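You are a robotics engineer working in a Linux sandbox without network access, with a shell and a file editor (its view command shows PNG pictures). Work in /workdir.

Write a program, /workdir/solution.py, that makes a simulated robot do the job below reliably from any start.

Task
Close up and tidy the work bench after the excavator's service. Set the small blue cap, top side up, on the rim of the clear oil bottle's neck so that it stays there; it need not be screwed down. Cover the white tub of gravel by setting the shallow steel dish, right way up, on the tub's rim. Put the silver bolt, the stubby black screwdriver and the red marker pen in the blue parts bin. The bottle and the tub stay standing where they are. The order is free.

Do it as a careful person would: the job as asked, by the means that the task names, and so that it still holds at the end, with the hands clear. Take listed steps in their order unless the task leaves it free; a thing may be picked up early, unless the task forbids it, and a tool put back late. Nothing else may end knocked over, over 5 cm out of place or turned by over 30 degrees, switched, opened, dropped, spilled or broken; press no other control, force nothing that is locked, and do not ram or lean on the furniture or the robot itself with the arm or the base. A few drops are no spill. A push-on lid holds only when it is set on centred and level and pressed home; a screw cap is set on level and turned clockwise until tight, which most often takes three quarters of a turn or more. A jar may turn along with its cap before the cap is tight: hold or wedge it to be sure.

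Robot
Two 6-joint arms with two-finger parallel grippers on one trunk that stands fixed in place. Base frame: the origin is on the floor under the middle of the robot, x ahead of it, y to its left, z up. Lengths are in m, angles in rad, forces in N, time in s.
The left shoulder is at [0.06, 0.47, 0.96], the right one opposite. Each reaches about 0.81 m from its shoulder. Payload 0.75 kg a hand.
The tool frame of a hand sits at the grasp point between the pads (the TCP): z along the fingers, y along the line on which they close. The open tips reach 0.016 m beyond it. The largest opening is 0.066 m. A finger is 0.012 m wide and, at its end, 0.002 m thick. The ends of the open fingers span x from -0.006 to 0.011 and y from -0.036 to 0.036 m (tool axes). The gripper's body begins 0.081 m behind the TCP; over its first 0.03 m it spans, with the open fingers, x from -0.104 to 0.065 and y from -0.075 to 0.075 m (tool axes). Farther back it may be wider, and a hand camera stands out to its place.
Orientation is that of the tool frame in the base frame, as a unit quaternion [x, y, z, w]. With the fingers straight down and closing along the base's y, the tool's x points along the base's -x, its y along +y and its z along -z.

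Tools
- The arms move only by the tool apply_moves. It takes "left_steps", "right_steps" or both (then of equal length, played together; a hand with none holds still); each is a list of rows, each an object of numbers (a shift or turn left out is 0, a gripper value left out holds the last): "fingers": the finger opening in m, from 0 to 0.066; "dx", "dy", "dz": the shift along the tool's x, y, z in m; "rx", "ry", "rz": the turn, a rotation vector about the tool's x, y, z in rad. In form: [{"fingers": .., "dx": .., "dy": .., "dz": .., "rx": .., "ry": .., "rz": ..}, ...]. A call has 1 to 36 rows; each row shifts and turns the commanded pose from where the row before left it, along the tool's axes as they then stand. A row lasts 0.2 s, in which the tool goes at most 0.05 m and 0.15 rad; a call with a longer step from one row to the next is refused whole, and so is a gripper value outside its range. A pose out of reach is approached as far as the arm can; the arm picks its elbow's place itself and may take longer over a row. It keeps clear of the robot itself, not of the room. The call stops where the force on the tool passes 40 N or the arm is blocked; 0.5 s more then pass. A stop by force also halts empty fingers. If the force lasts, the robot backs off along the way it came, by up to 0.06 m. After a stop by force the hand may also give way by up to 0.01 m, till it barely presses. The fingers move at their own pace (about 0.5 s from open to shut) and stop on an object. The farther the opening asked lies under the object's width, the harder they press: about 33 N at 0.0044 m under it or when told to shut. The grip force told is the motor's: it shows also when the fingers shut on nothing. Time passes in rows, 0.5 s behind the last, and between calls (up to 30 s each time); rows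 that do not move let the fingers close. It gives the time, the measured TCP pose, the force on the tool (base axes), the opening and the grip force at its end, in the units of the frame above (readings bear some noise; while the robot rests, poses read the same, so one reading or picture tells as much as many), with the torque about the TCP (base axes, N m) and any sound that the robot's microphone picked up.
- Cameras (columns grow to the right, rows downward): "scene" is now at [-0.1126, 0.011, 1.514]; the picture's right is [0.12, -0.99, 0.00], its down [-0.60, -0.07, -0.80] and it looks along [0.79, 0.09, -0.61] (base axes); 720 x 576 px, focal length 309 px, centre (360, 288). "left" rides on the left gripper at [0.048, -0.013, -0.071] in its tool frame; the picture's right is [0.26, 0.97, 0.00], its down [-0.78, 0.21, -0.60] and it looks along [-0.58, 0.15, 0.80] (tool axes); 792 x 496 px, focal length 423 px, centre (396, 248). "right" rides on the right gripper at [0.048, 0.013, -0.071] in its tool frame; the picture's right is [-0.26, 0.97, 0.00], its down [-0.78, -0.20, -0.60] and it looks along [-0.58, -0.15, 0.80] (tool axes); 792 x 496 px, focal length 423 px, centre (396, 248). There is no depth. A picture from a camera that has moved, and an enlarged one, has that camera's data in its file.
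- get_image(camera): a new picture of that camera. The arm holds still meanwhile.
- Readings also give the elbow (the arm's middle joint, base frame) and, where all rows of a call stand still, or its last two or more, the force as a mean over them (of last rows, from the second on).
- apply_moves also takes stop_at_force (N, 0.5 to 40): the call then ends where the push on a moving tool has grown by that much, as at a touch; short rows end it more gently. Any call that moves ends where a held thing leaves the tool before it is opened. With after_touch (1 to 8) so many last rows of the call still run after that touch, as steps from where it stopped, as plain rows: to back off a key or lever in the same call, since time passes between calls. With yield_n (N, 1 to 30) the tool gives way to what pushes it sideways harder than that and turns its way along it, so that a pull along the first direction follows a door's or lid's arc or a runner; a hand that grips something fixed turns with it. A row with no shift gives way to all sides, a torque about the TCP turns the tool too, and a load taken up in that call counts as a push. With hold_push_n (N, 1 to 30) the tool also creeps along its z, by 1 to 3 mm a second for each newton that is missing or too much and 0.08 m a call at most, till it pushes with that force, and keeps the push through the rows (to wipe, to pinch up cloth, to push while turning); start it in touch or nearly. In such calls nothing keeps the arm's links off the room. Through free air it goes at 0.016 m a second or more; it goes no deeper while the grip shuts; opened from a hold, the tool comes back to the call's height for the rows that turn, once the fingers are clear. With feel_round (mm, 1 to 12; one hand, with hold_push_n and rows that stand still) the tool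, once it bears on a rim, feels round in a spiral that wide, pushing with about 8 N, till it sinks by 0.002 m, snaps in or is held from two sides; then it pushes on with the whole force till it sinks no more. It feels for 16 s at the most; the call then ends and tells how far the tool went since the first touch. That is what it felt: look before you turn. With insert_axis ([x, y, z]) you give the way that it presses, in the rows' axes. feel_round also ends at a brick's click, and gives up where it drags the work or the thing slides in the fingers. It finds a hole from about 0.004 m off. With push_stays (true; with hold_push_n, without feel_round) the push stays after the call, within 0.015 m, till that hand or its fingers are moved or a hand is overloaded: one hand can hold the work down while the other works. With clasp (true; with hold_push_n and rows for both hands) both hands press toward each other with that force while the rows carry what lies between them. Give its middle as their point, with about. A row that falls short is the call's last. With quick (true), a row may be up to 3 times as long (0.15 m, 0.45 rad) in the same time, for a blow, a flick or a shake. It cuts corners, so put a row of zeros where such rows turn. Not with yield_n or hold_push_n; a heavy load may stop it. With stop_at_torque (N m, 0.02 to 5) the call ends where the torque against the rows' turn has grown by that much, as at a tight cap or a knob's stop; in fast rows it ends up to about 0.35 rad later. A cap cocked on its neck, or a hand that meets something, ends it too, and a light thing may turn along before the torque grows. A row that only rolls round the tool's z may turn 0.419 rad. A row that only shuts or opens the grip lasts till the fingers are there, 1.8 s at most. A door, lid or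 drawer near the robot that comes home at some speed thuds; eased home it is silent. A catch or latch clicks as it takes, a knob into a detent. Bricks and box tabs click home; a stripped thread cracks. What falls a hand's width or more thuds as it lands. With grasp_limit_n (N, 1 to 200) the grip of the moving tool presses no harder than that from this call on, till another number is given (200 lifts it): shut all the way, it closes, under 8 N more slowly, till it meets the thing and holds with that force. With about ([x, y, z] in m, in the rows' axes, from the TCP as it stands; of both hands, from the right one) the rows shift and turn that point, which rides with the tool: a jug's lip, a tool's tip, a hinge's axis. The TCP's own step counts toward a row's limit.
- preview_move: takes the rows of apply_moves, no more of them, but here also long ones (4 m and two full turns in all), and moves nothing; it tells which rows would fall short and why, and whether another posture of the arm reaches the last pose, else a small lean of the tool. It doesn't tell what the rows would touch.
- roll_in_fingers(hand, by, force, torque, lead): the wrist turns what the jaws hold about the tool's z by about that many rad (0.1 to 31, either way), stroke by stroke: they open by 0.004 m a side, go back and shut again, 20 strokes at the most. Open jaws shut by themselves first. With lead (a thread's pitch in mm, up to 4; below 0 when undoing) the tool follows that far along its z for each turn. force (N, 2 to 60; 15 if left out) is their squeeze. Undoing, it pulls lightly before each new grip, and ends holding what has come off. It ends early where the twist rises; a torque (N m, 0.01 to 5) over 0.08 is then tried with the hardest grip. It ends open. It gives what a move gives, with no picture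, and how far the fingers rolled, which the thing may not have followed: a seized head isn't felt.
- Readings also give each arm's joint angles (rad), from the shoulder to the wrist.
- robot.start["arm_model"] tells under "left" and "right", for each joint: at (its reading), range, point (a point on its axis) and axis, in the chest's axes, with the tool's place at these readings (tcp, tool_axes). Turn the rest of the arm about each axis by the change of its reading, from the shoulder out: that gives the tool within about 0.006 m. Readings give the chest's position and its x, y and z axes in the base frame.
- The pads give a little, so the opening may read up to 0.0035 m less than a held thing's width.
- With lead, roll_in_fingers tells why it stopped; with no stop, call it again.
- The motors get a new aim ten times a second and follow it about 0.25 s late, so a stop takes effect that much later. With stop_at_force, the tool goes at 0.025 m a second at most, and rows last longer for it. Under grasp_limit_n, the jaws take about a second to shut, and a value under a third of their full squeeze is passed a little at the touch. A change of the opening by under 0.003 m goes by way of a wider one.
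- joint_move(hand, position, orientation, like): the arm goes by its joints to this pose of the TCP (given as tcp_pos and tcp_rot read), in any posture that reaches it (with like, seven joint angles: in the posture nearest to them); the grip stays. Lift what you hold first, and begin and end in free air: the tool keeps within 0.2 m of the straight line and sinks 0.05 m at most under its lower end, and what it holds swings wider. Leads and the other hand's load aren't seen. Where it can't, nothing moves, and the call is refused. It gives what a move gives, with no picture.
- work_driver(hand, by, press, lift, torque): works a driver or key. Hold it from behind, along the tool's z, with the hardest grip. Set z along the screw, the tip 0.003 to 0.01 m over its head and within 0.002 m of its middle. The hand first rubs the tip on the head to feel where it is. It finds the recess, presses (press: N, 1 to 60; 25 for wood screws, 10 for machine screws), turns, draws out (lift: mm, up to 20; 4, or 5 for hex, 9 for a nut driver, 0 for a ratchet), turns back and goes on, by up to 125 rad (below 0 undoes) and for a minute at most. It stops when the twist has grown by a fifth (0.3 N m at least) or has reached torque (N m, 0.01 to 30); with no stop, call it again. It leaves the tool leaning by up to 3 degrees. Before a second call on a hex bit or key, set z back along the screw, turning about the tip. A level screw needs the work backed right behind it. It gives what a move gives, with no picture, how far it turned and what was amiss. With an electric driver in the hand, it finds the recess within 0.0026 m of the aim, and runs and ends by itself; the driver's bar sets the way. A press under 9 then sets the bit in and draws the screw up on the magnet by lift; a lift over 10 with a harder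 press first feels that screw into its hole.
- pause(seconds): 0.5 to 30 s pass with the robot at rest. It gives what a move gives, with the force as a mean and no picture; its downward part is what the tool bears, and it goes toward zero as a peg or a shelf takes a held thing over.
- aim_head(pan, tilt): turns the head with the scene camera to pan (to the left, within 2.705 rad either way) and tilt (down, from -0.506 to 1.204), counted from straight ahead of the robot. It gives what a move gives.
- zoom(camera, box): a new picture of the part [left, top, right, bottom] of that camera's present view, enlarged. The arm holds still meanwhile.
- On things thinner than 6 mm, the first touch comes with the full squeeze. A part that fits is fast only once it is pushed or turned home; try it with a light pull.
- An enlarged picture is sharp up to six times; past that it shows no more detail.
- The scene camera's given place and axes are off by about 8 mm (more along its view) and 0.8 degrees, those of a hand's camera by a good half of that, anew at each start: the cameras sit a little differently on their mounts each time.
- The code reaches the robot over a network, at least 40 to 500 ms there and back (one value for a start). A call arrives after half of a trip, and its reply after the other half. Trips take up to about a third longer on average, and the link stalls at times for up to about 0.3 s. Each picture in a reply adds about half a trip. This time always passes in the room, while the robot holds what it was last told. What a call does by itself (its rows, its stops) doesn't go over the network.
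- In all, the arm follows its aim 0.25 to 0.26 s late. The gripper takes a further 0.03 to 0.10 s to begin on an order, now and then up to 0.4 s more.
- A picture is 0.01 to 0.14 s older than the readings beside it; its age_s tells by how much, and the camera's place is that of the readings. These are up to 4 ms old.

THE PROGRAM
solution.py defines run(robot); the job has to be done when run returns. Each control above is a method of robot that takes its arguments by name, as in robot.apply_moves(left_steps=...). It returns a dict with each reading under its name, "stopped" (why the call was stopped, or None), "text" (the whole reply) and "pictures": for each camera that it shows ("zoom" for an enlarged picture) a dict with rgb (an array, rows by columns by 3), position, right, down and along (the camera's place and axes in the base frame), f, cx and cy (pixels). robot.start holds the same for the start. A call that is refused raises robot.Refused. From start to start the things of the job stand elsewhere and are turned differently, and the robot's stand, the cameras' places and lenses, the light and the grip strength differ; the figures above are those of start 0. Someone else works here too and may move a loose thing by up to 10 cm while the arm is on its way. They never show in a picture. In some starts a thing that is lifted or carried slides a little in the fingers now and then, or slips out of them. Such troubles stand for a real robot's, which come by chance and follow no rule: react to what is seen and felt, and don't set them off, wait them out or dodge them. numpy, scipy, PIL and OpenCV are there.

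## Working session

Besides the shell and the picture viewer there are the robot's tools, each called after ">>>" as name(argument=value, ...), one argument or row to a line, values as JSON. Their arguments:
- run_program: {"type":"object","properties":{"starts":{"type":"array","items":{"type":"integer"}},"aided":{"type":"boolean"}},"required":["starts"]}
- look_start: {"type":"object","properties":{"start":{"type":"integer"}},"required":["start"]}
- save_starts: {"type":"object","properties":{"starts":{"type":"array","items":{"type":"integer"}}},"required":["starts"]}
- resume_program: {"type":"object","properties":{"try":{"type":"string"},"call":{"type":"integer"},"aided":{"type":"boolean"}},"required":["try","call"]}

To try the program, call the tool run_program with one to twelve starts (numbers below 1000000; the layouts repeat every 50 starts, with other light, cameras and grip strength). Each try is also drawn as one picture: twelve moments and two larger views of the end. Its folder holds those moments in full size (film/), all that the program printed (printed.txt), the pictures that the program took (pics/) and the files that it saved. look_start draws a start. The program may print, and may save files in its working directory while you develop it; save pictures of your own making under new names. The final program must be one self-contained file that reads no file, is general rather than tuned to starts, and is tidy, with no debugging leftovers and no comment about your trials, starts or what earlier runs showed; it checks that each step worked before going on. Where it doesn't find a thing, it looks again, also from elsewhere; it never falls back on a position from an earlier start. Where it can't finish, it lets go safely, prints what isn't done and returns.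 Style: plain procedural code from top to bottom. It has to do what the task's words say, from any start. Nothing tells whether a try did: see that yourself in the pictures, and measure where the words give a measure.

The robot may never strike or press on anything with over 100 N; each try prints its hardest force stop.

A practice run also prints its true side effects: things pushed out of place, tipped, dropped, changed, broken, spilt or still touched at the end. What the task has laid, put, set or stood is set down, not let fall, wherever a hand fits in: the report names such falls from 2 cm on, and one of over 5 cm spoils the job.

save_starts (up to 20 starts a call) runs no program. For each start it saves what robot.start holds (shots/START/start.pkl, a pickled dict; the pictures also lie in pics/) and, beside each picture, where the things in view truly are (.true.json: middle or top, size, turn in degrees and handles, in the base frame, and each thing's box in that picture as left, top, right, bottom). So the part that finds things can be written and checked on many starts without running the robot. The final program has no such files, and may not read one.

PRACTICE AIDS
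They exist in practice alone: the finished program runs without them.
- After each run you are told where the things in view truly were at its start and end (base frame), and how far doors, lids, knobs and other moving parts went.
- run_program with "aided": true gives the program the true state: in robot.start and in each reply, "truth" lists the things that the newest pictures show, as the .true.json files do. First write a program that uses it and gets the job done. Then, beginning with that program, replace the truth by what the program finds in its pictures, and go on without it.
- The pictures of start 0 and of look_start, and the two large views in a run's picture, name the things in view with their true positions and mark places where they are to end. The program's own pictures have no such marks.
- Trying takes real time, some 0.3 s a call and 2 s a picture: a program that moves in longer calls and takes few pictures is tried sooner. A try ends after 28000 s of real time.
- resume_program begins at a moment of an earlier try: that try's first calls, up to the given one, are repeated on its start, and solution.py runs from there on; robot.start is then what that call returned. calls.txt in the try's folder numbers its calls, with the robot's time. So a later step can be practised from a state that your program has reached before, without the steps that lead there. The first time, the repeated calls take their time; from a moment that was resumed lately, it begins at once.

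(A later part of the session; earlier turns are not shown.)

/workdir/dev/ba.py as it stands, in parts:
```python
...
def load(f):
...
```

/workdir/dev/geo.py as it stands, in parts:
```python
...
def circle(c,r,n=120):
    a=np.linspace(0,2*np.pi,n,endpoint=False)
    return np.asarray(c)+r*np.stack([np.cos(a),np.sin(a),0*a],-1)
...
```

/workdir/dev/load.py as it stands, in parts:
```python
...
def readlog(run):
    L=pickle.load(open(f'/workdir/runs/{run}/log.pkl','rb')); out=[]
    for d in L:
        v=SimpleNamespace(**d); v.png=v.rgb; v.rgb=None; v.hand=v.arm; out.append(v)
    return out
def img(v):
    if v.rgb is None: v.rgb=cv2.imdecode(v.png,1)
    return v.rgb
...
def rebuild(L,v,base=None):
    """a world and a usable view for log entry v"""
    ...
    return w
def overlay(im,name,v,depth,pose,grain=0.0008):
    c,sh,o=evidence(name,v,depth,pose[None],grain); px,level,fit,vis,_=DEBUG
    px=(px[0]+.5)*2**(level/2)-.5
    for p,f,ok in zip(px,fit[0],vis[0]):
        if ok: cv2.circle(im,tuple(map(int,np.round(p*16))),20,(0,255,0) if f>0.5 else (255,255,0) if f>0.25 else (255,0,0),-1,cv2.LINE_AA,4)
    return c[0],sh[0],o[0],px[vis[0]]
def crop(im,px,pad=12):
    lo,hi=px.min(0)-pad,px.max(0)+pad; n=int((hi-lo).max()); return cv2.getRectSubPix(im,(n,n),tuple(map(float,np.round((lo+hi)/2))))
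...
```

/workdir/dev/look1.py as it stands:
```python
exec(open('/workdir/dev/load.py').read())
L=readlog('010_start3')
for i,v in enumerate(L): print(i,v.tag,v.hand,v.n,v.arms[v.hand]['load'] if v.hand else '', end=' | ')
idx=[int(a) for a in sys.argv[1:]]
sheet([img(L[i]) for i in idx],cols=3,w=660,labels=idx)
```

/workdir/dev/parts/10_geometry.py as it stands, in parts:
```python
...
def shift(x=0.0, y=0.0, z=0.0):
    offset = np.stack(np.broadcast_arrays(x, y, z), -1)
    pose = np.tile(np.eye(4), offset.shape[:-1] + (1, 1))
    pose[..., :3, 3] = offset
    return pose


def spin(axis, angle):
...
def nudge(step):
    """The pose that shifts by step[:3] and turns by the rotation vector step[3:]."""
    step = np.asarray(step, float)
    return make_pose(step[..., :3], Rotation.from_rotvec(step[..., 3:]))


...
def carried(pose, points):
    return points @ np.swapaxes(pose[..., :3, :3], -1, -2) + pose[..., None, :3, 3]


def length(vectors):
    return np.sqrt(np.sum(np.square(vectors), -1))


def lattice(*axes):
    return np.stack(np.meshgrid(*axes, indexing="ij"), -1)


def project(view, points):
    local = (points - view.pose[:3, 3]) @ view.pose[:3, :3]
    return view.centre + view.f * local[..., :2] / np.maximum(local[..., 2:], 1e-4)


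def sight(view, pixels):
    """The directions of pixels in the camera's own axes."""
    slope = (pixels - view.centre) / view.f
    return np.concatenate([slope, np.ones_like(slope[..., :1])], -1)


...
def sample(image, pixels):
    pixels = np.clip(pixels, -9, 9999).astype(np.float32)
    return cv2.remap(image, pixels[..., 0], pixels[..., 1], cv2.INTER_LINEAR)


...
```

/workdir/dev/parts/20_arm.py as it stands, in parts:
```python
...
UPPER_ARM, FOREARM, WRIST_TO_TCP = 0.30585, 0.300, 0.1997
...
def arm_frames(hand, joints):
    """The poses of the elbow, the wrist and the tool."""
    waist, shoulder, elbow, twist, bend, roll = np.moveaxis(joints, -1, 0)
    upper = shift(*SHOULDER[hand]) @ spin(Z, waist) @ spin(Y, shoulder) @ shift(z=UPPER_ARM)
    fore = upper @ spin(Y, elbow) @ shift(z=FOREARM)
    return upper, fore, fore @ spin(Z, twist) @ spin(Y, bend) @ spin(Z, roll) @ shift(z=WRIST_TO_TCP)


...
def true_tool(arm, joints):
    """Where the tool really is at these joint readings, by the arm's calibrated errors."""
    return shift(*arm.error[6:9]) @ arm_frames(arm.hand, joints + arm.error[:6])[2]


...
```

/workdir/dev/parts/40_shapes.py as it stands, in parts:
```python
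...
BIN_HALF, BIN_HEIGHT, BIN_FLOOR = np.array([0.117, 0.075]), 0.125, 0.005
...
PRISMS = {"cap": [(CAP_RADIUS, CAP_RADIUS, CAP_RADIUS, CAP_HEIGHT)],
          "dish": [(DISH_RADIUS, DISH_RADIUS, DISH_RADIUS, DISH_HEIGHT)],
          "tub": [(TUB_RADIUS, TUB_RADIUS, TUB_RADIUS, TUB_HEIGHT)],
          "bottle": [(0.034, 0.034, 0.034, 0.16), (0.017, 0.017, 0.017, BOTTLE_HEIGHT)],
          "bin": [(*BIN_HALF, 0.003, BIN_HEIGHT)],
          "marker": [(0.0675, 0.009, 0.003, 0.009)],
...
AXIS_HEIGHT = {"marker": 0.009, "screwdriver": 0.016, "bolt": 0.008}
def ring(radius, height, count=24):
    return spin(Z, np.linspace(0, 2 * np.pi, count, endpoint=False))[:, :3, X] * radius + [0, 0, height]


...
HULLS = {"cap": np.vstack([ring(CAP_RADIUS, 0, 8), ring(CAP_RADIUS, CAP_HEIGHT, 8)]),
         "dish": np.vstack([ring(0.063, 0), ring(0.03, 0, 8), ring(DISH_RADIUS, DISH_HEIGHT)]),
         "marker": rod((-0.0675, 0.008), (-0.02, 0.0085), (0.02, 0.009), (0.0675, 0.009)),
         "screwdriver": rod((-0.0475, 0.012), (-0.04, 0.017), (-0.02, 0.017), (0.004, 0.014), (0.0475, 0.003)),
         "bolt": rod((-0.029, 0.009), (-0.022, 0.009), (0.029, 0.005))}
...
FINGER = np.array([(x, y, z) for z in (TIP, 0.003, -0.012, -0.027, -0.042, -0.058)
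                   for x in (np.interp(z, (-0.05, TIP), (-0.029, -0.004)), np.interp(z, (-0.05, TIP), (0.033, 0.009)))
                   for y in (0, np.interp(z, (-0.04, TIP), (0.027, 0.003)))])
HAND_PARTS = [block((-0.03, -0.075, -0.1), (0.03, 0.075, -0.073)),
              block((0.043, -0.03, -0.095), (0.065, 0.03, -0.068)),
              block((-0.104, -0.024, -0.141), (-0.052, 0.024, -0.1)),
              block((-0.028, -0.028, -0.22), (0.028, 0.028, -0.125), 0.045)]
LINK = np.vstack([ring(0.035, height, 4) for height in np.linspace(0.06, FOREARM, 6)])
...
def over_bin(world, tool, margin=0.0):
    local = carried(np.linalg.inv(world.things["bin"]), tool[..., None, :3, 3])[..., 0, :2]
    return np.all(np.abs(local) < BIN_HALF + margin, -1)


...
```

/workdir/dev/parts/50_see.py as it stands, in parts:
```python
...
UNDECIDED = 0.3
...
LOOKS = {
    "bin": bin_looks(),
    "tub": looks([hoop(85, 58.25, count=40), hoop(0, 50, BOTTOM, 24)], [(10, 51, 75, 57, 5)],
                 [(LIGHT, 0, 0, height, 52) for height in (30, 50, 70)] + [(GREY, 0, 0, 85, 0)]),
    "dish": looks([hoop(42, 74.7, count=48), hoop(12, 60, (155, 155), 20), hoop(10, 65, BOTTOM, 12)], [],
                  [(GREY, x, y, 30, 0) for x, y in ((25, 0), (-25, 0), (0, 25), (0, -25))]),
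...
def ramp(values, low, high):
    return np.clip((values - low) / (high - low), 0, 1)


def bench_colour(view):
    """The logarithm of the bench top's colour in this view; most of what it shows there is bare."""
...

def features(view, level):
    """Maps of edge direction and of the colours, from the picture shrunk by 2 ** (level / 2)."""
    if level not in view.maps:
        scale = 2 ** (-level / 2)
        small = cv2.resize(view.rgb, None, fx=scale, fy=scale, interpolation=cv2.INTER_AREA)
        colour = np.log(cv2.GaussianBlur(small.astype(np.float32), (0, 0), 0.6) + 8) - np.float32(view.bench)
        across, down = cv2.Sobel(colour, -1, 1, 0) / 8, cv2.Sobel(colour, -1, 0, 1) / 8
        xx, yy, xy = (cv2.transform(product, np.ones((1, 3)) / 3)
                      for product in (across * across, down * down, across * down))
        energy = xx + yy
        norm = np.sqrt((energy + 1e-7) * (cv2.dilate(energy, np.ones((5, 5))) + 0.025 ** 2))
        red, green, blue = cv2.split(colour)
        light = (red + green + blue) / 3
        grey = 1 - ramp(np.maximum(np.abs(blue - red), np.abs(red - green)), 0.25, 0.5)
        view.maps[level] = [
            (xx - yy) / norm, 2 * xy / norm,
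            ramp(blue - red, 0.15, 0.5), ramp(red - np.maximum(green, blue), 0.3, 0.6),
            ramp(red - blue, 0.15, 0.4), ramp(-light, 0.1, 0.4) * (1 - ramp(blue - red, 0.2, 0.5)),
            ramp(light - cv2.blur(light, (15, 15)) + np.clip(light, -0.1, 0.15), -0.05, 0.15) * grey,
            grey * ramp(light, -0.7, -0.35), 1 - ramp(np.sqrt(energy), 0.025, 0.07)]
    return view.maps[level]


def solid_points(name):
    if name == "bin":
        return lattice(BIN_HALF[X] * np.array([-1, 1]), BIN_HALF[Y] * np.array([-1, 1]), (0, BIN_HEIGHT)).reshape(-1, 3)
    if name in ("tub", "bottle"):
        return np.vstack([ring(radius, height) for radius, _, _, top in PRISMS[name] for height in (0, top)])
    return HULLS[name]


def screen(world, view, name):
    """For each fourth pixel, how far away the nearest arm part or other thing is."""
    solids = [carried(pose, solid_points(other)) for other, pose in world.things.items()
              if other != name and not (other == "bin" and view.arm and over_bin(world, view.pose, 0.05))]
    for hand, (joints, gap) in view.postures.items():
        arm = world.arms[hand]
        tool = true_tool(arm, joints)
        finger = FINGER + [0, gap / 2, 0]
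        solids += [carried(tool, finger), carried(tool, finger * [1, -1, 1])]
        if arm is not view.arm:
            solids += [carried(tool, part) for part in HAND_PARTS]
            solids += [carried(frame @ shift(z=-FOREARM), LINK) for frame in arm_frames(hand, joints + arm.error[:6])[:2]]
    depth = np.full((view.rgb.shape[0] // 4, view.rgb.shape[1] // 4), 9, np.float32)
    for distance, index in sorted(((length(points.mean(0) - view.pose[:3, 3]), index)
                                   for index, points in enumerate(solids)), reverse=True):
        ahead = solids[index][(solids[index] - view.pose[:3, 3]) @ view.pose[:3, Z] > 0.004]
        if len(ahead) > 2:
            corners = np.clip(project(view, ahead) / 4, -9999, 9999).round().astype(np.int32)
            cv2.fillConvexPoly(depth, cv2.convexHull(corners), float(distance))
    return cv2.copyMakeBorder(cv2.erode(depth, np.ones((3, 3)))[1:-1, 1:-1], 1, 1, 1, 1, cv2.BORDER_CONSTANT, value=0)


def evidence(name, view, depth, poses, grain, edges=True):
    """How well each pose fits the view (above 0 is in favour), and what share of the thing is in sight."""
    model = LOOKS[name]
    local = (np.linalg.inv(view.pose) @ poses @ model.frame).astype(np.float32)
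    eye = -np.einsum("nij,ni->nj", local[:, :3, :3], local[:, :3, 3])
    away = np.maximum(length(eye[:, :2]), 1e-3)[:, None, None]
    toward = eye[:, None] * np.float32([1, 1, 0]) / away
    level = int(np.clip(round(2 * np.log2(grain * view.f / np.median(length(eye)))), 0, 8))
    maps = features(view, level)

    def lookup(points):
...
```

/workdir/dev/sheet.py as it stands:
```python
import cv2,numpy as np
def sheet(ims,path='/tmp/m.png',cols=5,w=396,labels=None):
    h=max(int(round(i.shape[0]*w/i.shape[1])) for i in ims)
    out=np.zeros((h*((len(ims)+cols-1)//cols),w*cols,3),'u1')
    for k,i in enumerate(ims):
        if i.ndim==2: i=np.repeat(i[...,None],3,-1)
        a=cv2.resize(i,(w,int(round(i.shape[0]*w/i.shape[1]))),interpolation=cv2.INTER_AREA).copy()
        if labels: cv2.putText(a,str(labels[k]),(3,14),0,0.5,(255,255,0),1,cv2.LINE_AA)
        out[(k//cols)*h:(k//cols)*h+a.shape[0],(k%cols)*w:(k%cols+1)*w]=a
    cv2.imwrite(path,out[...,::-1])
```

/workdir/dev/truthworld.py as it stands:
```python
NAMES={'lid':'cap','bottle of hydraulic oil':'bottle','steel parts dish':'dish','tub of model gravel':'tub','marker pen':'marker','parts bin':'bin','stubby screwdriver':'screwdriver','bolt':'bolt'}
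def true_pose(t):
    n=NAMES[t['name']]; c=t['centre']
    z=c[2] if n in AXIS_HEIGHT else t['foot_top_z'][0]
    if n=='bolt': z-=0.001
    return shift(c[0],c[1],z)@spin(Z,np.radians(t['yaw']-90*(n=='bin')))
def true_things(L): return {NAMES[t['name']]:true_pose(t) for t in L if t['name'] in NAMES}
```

View /tmp/m.png

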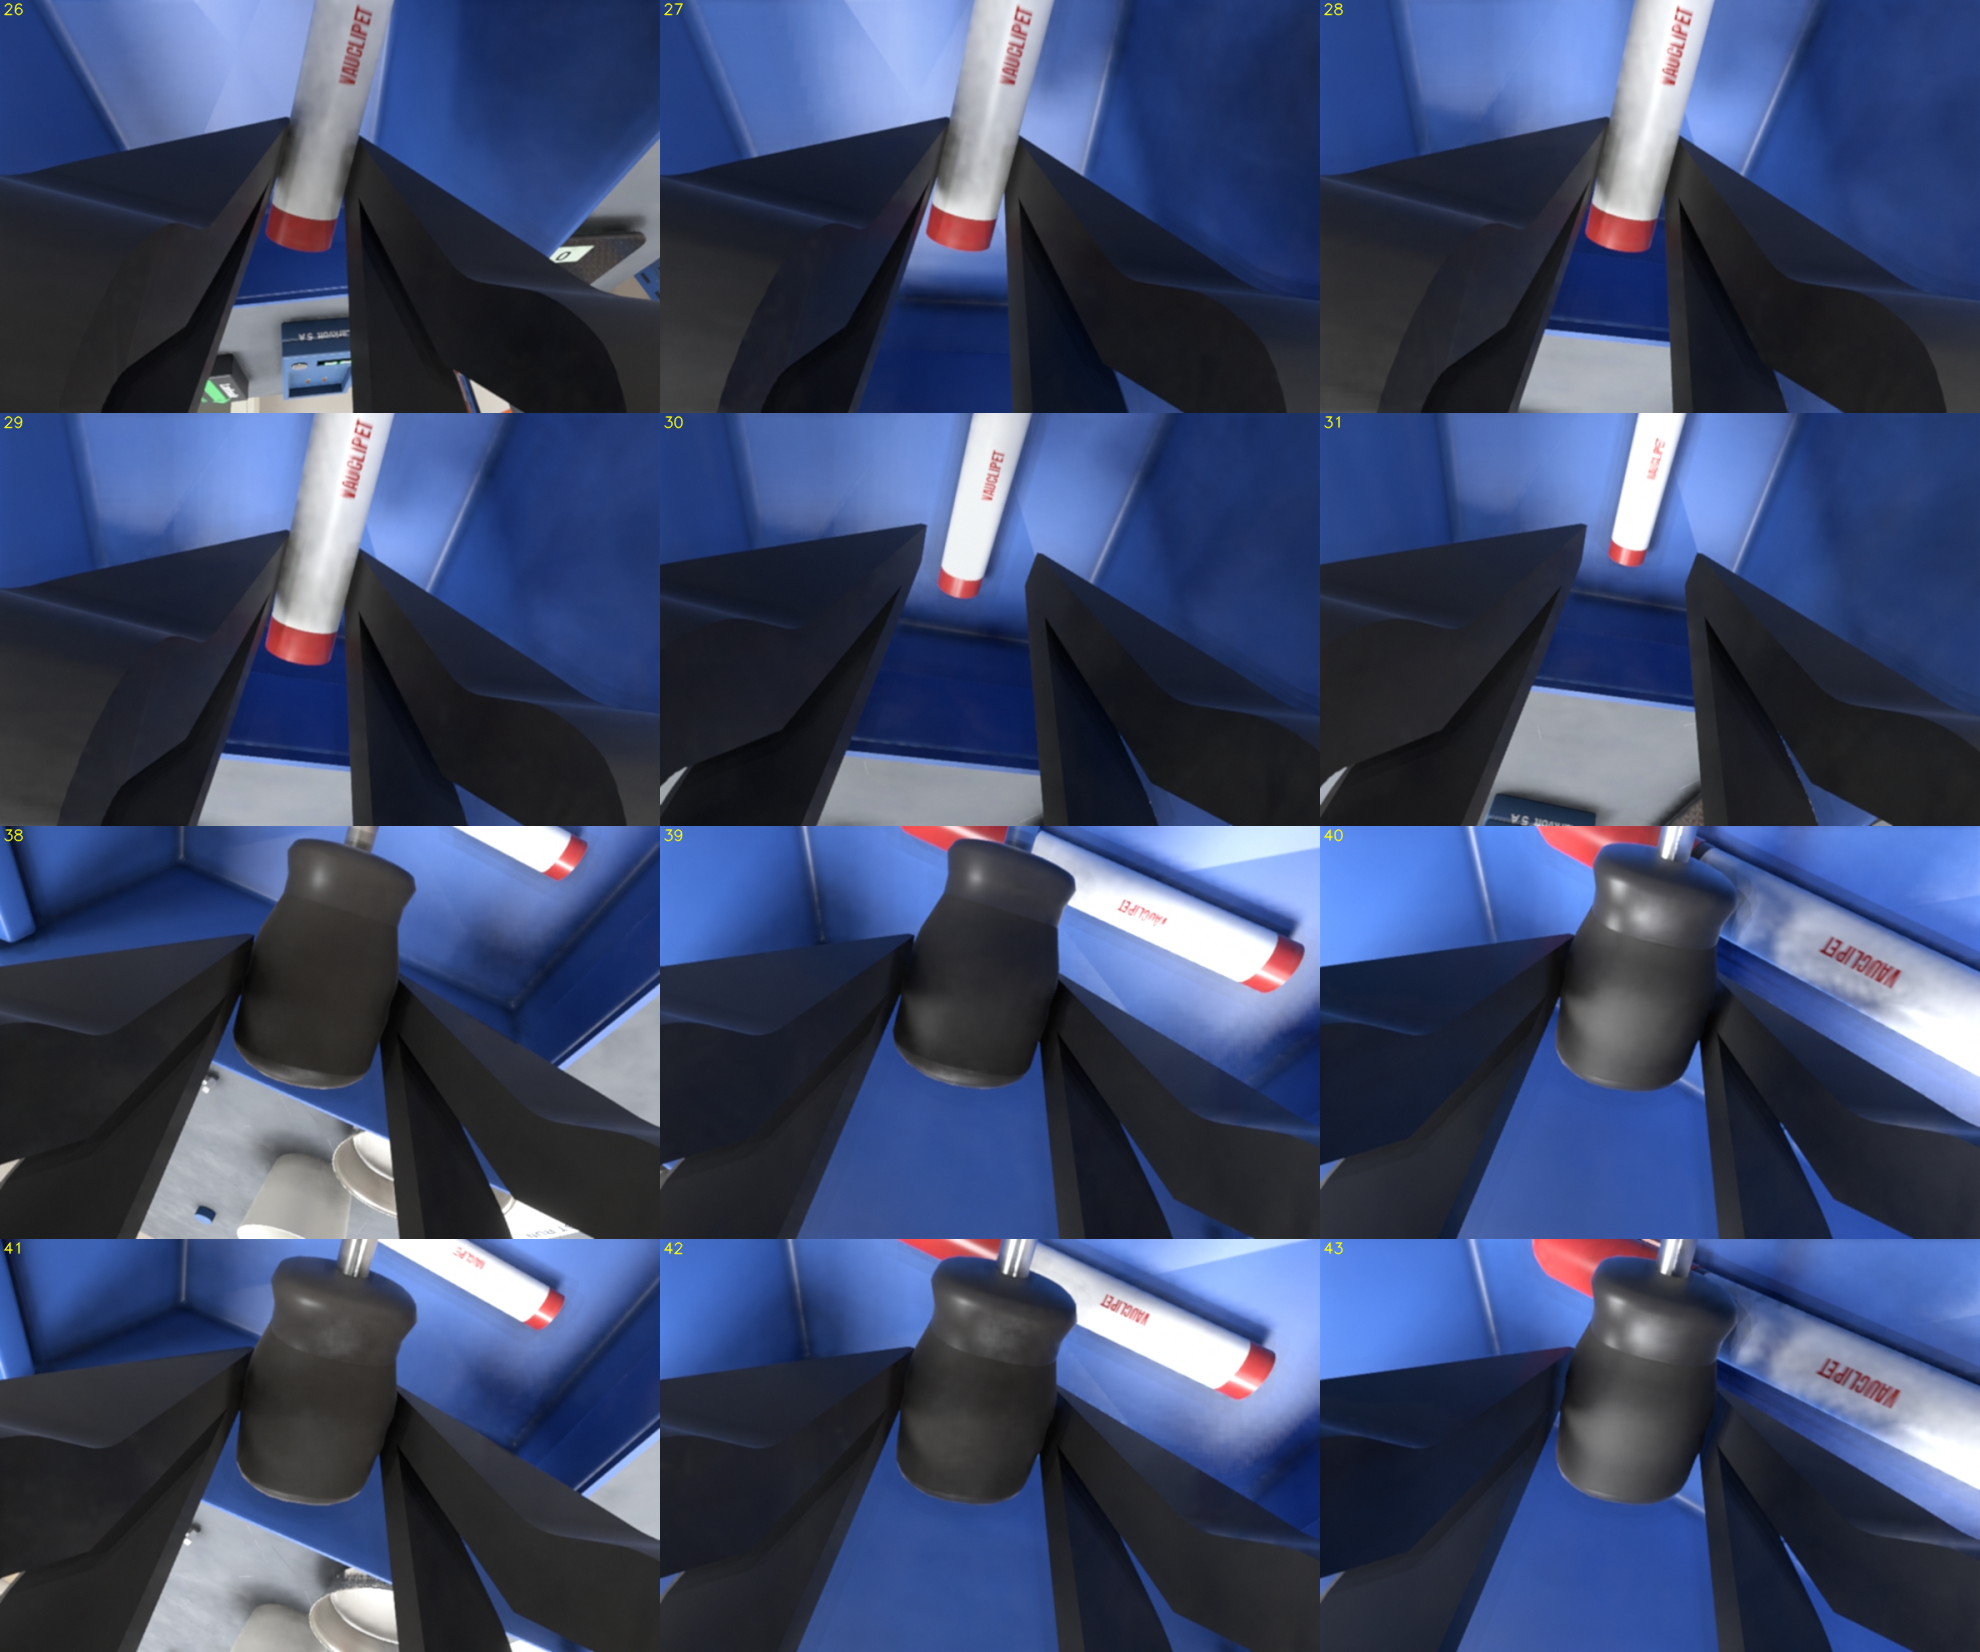

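```bash
cd /workdir; sed -i '/^for i,v in enumerate/d; s/cols=3,w=660/cols=3,w=520/' dev/look1.py; python dev/look1.py 32 33 34 51 52 53 64 66 70 82 90 91
```

```text
(no output)
```

View /tmp/m.png

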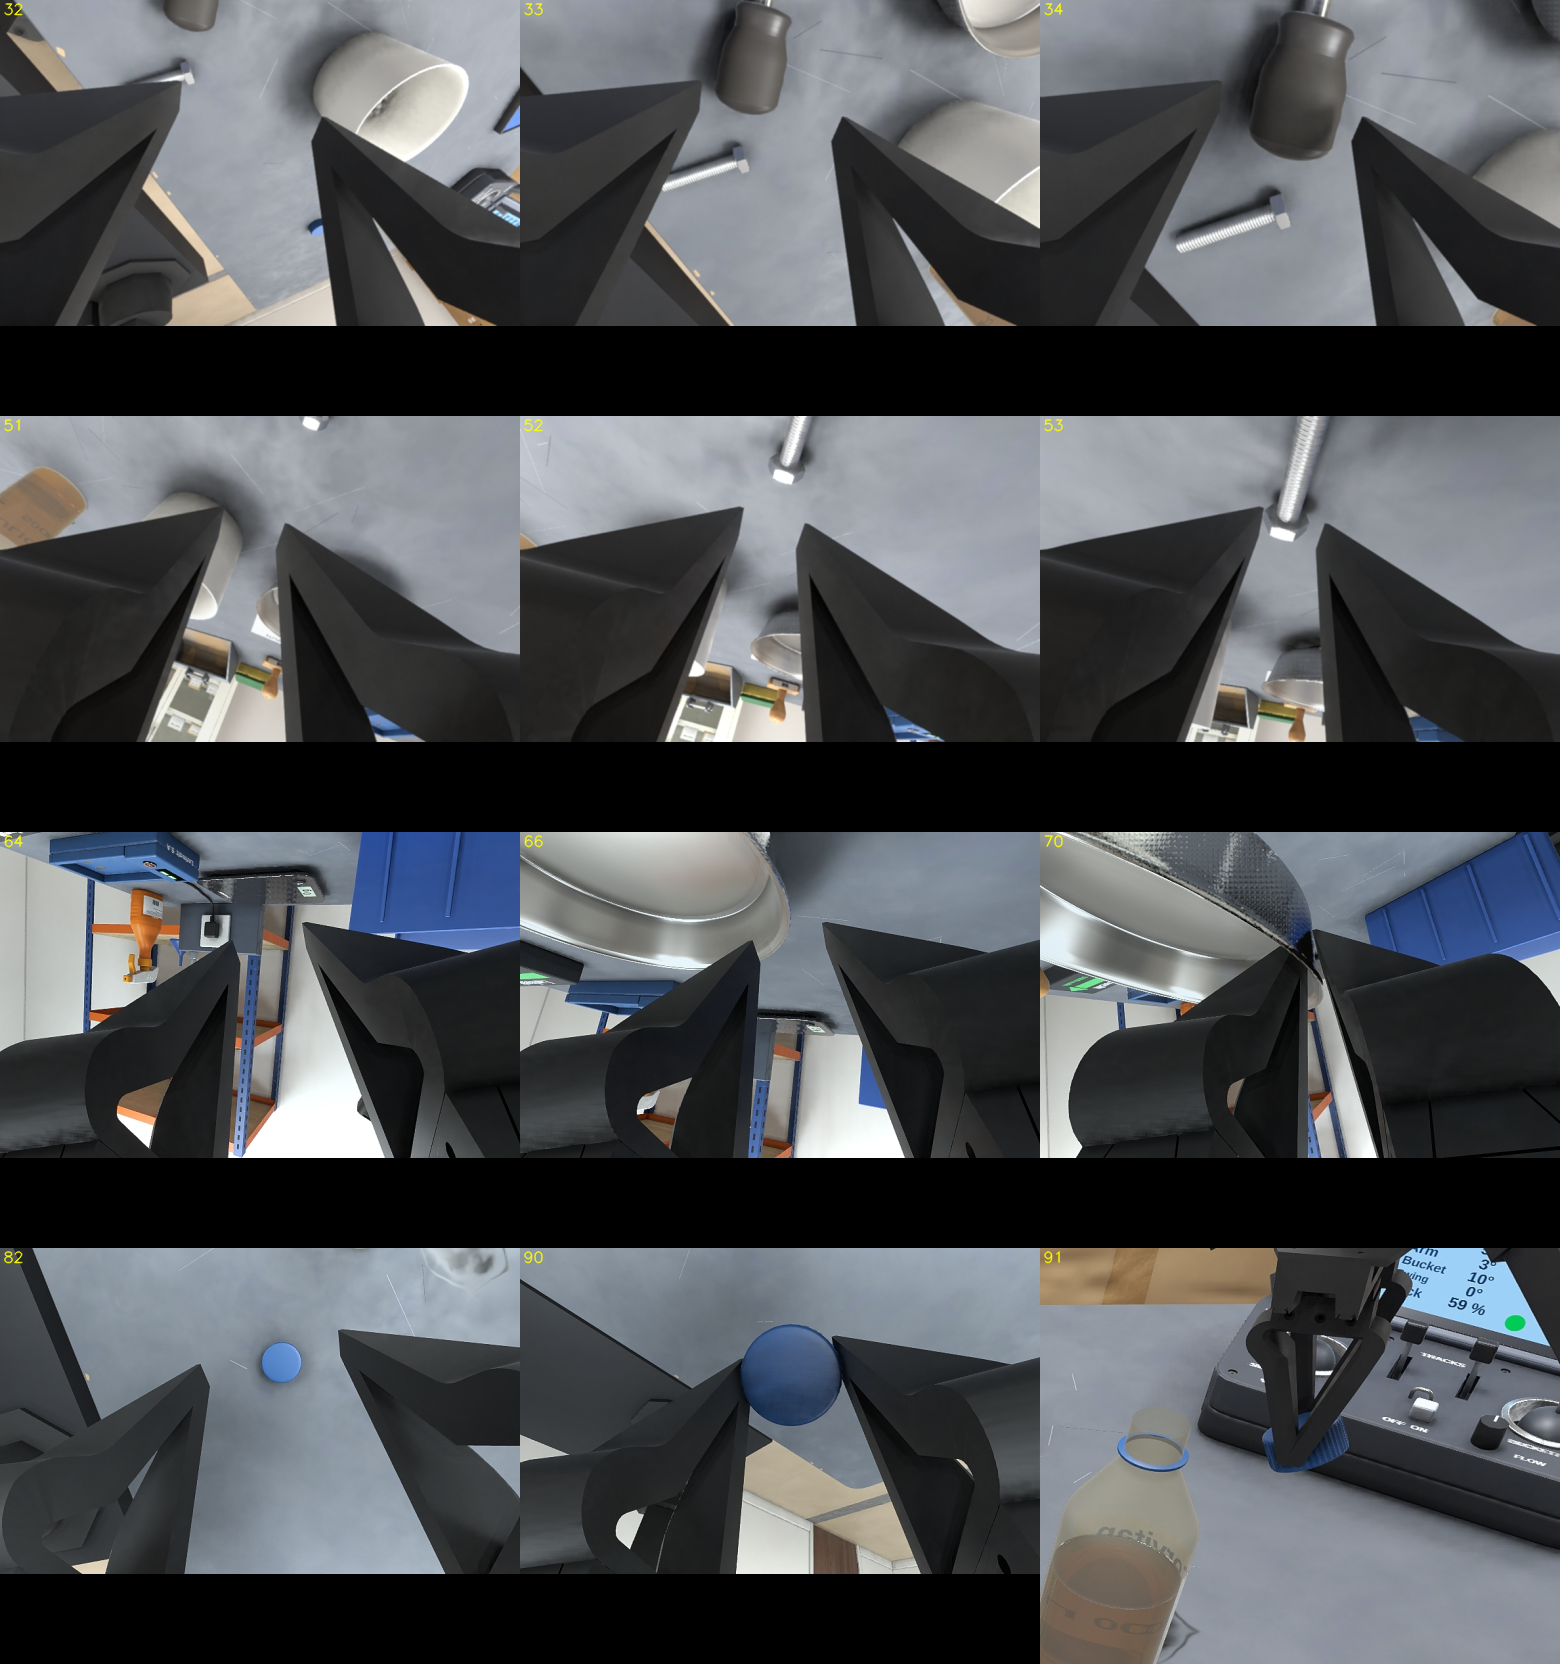

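```bash
cd /workdir/dev; cp parts/50_see.py /tmp/50_old.py; python - <<'E'
s=open('parts/50_see.py').read()
head=s[:s.index('def features(view, level)')]
new='''def solid_points(name):
    if name == "bin":
        return lattice(BIN_HALF[X] * np.array([-1, 1]), BIN_HALF[Y] * np.array([-1, 1]), (0, BIN_HEIGHT)).reshape(-1, 3)
    if name in ("tub", "bottle"):
        return np.vstack([ring(radius, height) for radius, _, _, top in PRISMS[name] for height in (0, top)])
    return HULLS[name]


def screen(world, view, name):
    """For each pixel, how far away the nearest arm part or other thing is."""
    solids = [carried(pose, solid_points(other)) for other, pose in world.things.items()
              if other != name and not (other == "bin" and view.arm and over_bin(world, view.pose, 0.05))]
    for hand, (joints, gap) in view.postures.items():
        arm = world.arms[hand]
        tool = true_tool(arm, joints)
        finger = FINGER + [0, gap / 2, 0]
        solids += [carried(tool, finger), carried(tool, finger * [1, -1, 1])]
        if arm is not view.arm:
            solids += [carried(tool, part) for part in HAND_PARTS]
            solids += [carried(frame @ shift(z=-FOREARM), LINK) for frame in arm_frames(hand, joints + arm.error[:6])[:2]]
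    depth = np.full(view.rgb.shape[:2], 9, np.float32)
    for points in sorted(solids, key=lambda points: -length(points.mean(0) - view.pose[:3, 3])):
        ahead = points[(points - view.pose[:3, 3]) @ view.pose[:3, Z] > 0.004]
        if len(ahead) > 2:
            corners = np.clip(project(view, ahead), -9999, 9999).round().astype(np.int32)
            cv2.fillConvexPoly(depth, cv2.convexHull(corners), float(length(points.mean(0) - view.pose[:3, 3])))
    return cv2.copyMakeBorder(cv2.erode(depth, np.ones((3, 3)))[1:-1, 1:-1], 1, 1, 1, 1, cv2.BORDER_CONSTANT, value=0)


def window(world, view, name, points, grain):
    """The part of a view round these points at about a grain to the pixel, with maps of edges and colours."""
    distance = length(points - view.pose[:3, 3])
    ahead = (points - view.pose[:3, 3]) @ view.pose[:3, Z] > 0.3 * distance
    if not ahead.any():
        return None
    scale = min(np.median(distance[ahead]) / (view.f * grain), 1.0)
    pixels = project(view, points[ahead])
    low, high = np.clip([pixels.min(0) - 9 / scale, pixels.max(0) + 9 / scale], 0, view.rgb.shape[1::-1]).astype(int)
    if np.min(high - low) * scale < 16:
        return None
    part = SimpleNamespace(**vars(view))
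    part.rgb = cv2.resize(view.rgb[low[1]:high[1], low[0]:high[0]], None, fx=scale, fy=scale, interpolation=cv2.INTER_AREA)
    part.f, part.centre = view.f * scale, (view.centre - low + 0.5) * scale - 0.5
    part.depth = screen(world, part, name)
    colour = np.log(cv2.GaussianBlur(part.rgb.astype(np.float32), (0, 0), 0.6) + 8) - np.float32(view.bench)
    across, down = cv2.Sobel(colour, -1, 1, 0) / 8, cv2.Sobel(colour, -1, 0, 1) / 8
    xx, yy, xy = (cv2.transform(term, np.ones((1, 3)) / 3) for term in (across * across, down * down, across * down))
    energy = xx + yy
    norm = np.sqrt((energy + 1e-7) * (cv2.dilate(energy, np.ones((5, 5))) + 0.025 ** 2))
    red, green, blue = cv2.split(colour)
    light = (red + green + blue) / 3
    grey = 1 - ramp(np.maximum(np.abs(blue - red), np.abs(red - green)), 0.25, 0.5)
    part.colour = colour
    part.maps = [(xx - yy) / norm, 2 * xy / norm,
                 ramp(blue - red, 0.15, 0.5), ramp(red - np.maximum(green, blue), 0.3, 0.6),
                 ramp(red - blue, 0.15, 0.4), ramp(-light, 0.1, 0.4) * (1 - ramp(blue - red, 0.2, 0.5)),
                 ramp(light - cv2.blur(light, (15, 15)) + np.clip(light, -0.1, 0.15), -0.05, 0.15) * grey,
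                 grey * ramp(light, -0.7, -0.35), 1 - ramp(np.sqrt(energy), 0.025, 0.07)]
    return part


def evidence(name, view, poses, edges=True):
    """How well each pose fits a window by colour and by outline (above 0 is in favour), and the share in sight."""
    model = LOOKS[name]
    local = (np.linalg.inv(view.pose) @ poses @ model.frame).astype(np.float32)
    eye = -np.einsum("nij,ni->nj", local[:, :3, :3], local[:, :3, 3])
    away = np.maximum(length(eye[:, :2]), 1e-3)[:, None, None]
    toward = eye[:, None] * np.float32([1, 1, 0]) / away

    def lookup(points):
        seen = carried(local, points)
        pixels = np.float32(view.centre) + np.float32(view.f) * seen[..., :2] / np.maximum(seen[..., 2:], 1e-3)
        return seen, pixels, sample(view.depth, pixels) > length(seen)

    _, pixels, visible = lookup(model.spots[:, :3] + toward * model.spots[:, 3:])
    fit = np.zeros(visible.shape)
    for colour in set(model.colours):
        fit[:, model.colours == colour] = sample(view.maps[colour], pixels[:, model.colours == colour])
    colour_score = np.mean((fit - 0.5) * visible, 1)
    DEBUG[5:] = [pixels, fit, visible]
    if not edges:
        return colour_score, visible.mean(1), None
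    points, tangents = (np.broadcast_to(model.edges[:, k], (len(poses), len(model.edges), 3)) for k in (0, 1))
    facing = np.maximum(*(eye @ model.edges[:, k].T - np.sum(model.edges[:, 0] * model.edges[:, k], 1)
                          for k in (2, 3))) > 0
    height, radius, slope = model.sides.T[..., None]
    lean = np.clip((radius + slope * (eye[:, None, 2:] - height)) / away, -1, 1)
    upward = np.float32([0, 0, 1])
    for side in (1, -1):
        outward = lean * toward + side * np.sqrt(1 - lean ** 2) * np.cross(upward, toward)
        points = np.concatenate([points, outward * radius + upward * height], 1)
        tangents = np.concatenate([tangents, outward * slope + upward], 1)
        facing = np.concatenate([facing, np.abs(lean[..., 0]) < 1], 1)
    seen, pixels, visible = lookup(points)
    tangents = tangents @ np.swapaxes(local[:, :3, :3], 1, 2)
    u, v = (tangents[..., k] * seen[..., Z] - tangents[..., Z] * seen[..., k] for k in (X, Y))
    fit = -(sample(view.maps[0], pixels) * (u * u - v * v) + sample(view.maps[1], pixels) * 2 * u * v) / (u * u + v * v + 1e-12)
    share = (visible & facing) / np.maximum(facing.sum(1, keepdims=True), 1)
    DEBUG[:5] = [pixels, 0, fit, visible & facing, points]
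    return colour_score, share.sum(1), np.sum((np.maximum(fit, 0) - UNDECIDED) * share, 1)


DEBUG = [0] * 8


def windows(world, views, name, pose, margin, grain):
    points = (carried(pose, solid_points(name))[:, None] + margin * np.vstack([np.eye(3), -np.eye(3)])).reshape(-1, 3)
    return [part for part in (window(world, view, name, points, grain) for view in views) if part]


def score(name, parts, poses):
    total = np.zeros(len(poses))
    for part in parts:
        colour, _, outline = evidence(name, part, poses)
        total += outline + 0.5 * colour
    return total


def refine(world, name, views, pose, spread, grains=(0.003, 0.0015, 0.0008), pivot=np.eye(4)):
    """The best pose near this one; spread is how far it may be off, in the axes of the pivot."""
    spread = np.array(spread, float)
    step, width = np.zeros(6), spread.copy()
    back = np.linalg.inv(pivot)
    for grain in grains:
        parts = windows(world, views, name, pose @ pivot @ nudge(step) @ back, 0.005 + 3 * width[:3].max(), grain)
        for _ in range(3):
            steps = step + width * world.random.normal(size=(160, 6)) * (np.arange(160) > 0)[:, None]
            fit = score(name, parts, pose @ pivot @ nudge(steps) @ back)
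            fit -= 0.004 * np.sum((steps / (spread + 1e-9)) ** 2, 1)
            best = steps[np.argsort(-fit)[:12]]
            step, width = best[:4].mean(0), 0.7 * best.std(0) + 0.3 * width
    return pose @ pivot @ nudge(step) @ back


'''
open('parts/50_see.py','w').write(head+new)
l=open('load.py').read()
a=l.index('def overlay'); b=l.index('def crop')
l=l[:a]+'''def overlay(w,v,name,pose,grain=0.0008,size=300,margin=0.008):
    P=windows(w,[v],name,pose,margin,grain)
    if not P: return None
    P=P[0]; c,sh,o=evidence(name,P,pose[None]); px,_,fit,vis,_,sp,sf,sv=DEBUG
    k=size/max(P.rgb.shape[:2]); im=np.zeros((size,size,3),'u1'); b=cv2.resize(P.rgb,None,fx=k,fy=k,interpolation=cv2.INTER_CUBIC)[:size,:size]; im[:b.shape[0],:b.shape[1]]=b
    for p,f,ok in zip((px[0]+.5)*k-.5,fit[0],vis[0]):
        if ok: cv2.circle(im,tuple(map(int,np.round(p*16))),20,(0,255,0) if f>0.5 else (255,255,0) if f>0.25 else (255,0,0),-1,cv2.LINE_AA,4)
    for p,f,ok in zip((sp[0]+.5)*k-.5,sf[0],sv[0]):
        if ok: cv2.circle(im,tuple(map(int,np.round(p*16))),44,(0,255,255) if f>0.5 else (255,0,255),1,cv2.LINE_AA,4)
    return im,c[0],sh[0],o[0]
def survey_of(run):
    L=readlog(run); w=rebuild(L,L[0]); V=[L[0]]
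    for v in L[1:]:
        if v.tag!='survey': break
        post={h:(a['joints'],a['gap']) for h,a in v.arms.items()}
        img(v); v.arm=w.arms[v.hand]; v.postures=post; v.bench=bench_colour(v)
        if v.bench is None: v.bench=V[-1].bench
        V.append(v)
    return w,V
RUNS=['010_start3']+[f'011_start{n}' for n in (0,1,2,4,6,7,8,9,11,13,16,19)]
'''+l[b:]
open('load.py','w').write(l)
E
cat > fit2.py <<'E'
exec(open('/workdir/dev/load.py').read())
# align truth with my frame by the things that fit well
out={}
for r in RUNS:
    t0=time.time(); w,V=survey_of(r); T=dict(w.things); line=r+' '
    for n in ('cap','tub','marker','dish','bottle','bin'):
        if n not in T: continue
        p=refine(w,n,V,T[n],[.006,.006,0,0,0,.03*(n in AXIS_HEIGHT or n=='bin')],(0.004,0.002,0.001))
        w.things[n]=p; line+=f' {n} {np.round((p-T[n])[:2,3]*1000,1)}'
    N=[n for n in ('cap','tub','marker','dish','bottle') if n in T]
    a=np.array([T[n][:2,3] for n in N]); b=np.array([w.things[n][:2,3] for n in N])
    f=lambda x: (carried(shift(x[0],x[1])@spin(Z,x[2]),np.c_[a*(1+x[3]),0*a[:,0]])[:,:2]-b).ravel()*1000
    s=least_squares(lambda x:np.r_[f(x),x[3]*100],np.zeros(4),loss='soft_l1',f_scale=0.5); x=s.x
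    A={}
    for n in T:
        p=T[n].copy(); p[:2,3]*=1+x[3]; A[n]=shift(x[0],x[1])@spin(Z,x[2])@p
    out[r]=A
    print(line,'res',np.round(length(f(x).reshape(-1,2)),1),'scale %.4f'%x[3],'%.0fs'%(time.time()-t0),flush=True)
pickle.dump(out,open('/workdir/dev/aligned.pkl','wb'))
E
python fit2.py
```

```text
010_start3  cap [ 1.3 -2.8] tub [ 3.1 -3.5] marker [ 7.9 -2.7] dish [ 3.5 -4.1] bottle [ 1.4 -3.6] bin [ 4.3 -1.5] res [0.6 0.1 0.4 1.1 0.1] scale -0.0002 3s
011_start0  cap [3.1 3.8] tub [2.6 3.7] marker [1.1 0.8] dish [0.6 3.5] bottle [2.5 3.5] bin [1.7 3.7] res [0.6 0.9 0.5 0.7 0.4] scale -0.0035 4s
011_start1  cap [8.4 3.4] tub [6.  3.1] marker [1.5 4.9] dish [4.4 3.7] bottle [7.9 4.4] bin [1.6 5.6] res [0.3 0.2 0.6 1.5 0.1] scale 0.0024 4s
011_start2  cap [-5.7  1.3] tub [-6.3  1.6] marker [-4.9 -0.2] dish [-7.5  1.1] bottle [-7.5  2.5] bin [-8.3  2.1] res [1.5 0.2 0.5 1.  1.3] scale -0.0030 5s
011_start4  cap [-2.7 -1.5] tub [-2.1 -0.4] marker [-2.2 -1.1] dish [-2.3 -0.7] bottle [-3.1 -1. ] bin [-2.8  1.7] res [0.3 0.8 0.4 0.3 0.5] scale 0.0005 2s
011_start6  cap [ 4.6 -2. ] tub [ 4.4 -0.7] marker [2.8 2.8] dish [3.4 1.1] bottle [ 4.7 -1.6] bin [1.8 2. ] res [0.2 0.2 0.2 1.1 0.5] scale 0.0052 4s
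011_start7  cap [ 1.1 -0.1] tub [1.1 0.4] marker [ 0.8 -0.9] dish [-0.1  1.4] bottle [1.1 0. ] bin [-1.3  1.7] res [0.5 0.4 0.4 1.7 0.1] scale -0.0010 4s
011_start8  cap [1.7 2.8] tub [0.3 2.5] marker [-0.4  1. ] dish [-1.6  2.9] bottle [1.2 2.3] bin [-3.3  1. ] res [0.1 0.1 0.5 1.3 0.2] scale -0.0018 4s
011_start9  cap [ 1.8 -0.3] tub [ 1.5 -0.1] marker [-0.6  0.8] dish [0.8 0.3] bottle [ 2.1 -0.4] bin [0.3 2.5] res [0.3 0.3 0.1 0.3 0.4] scale 0.0016 5s
011_start11  cap [-0.4 -8.1] tub [ 2.1 -8.7] marker [ 6.1 -6.8] dish [ 3.6 -9.7] bottle [ 1.1 -7.5] bin [ 4.6 -7.5] res [0.3 0.5 0.3 0.8 0. ] scale 0.0003 4s
011_start13  cap [-0.1 -5. ] tub [ 2.2 -3.8] marker [ 4.9 -3.8] dish [ 2.2 -5.4] bottle [ 2.  -5.6] bin [ 3.  -3.6] res [0.3 0.6 0.5 0.8 0.7] scale 0.0014 4s
011_start16  cap [1.7 7.9] tub [-0.5  8.7] marker [-9.4  6. ] dish [-4.5  7.4] bottle [-0.3  6.8] bin [-6.1  6.9] res [0.4 0.2 0.3 0.8 1.1] scale -0.0023 3s
011_start19  cap [ 8.6 -2.8] tub [10.7 -0.8] marker [13.1  1.3] dish [10.5 -0.9] bottle [10.7 -2.7] bin [10.1  1.2] res [0.4 0.3 0.1 1.  1. ] scale 0.0042 3s
```

```bash
cd /workdir/dev; cat > fit3.py <<'E'
exec(open('/workdir/dev/load.py').read())
A=pickle.load(open('/workdir/dev/aligned.pkl','rb'))
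ims={'screwdriver':[],'bolt':[]}
for r in RUNS[:12]:
    w,V=survey_of(r); w.things=A[r]
    for n,(a,b,st) in {'screwdriver':(.06,.03,.0003),'bolt':(.04,.02,.0002)}.items():
        p=w.things[n]; g=carried(p,lattice(np.arange(-b,b,st),np.arange(-a,a,st),0)[:,:,0][...,[1,0,2]]*[1,-1,1])
        best=None
        for v in V[1:]:
            P=windows(w,[v],n,p,.005,.001)
            if not P or evidence(n,P[0],p[None])[1][0]<0.95: continue
            d=v.pose[:3,3]-p[:3,3]; q=abs(d@p[:3,0])/length(d)+0.5*length(d)
            if best is None or q<best[0]: best=(q,v)
        v=best[1] if best else V[0]
        im=sample(v.rgb,project(v,g)).copy()
        for k in np.arange(-a,a,.01): im[:6,int(round((k+a)/st))]=(255,255,0)
        for k in np.arange(-b,b,.01): im[int(round((k+b)/st)),:6]=(255,255,0)
        im[100,::8]=(255,0,0); im[::8,200]=(255,0,0)
        ims[n].append(im)
sheet(ims['screwdriver']+ims['bolt'],cols=4,w=400)
E
python fit3.py
```

```text
(no output)
```

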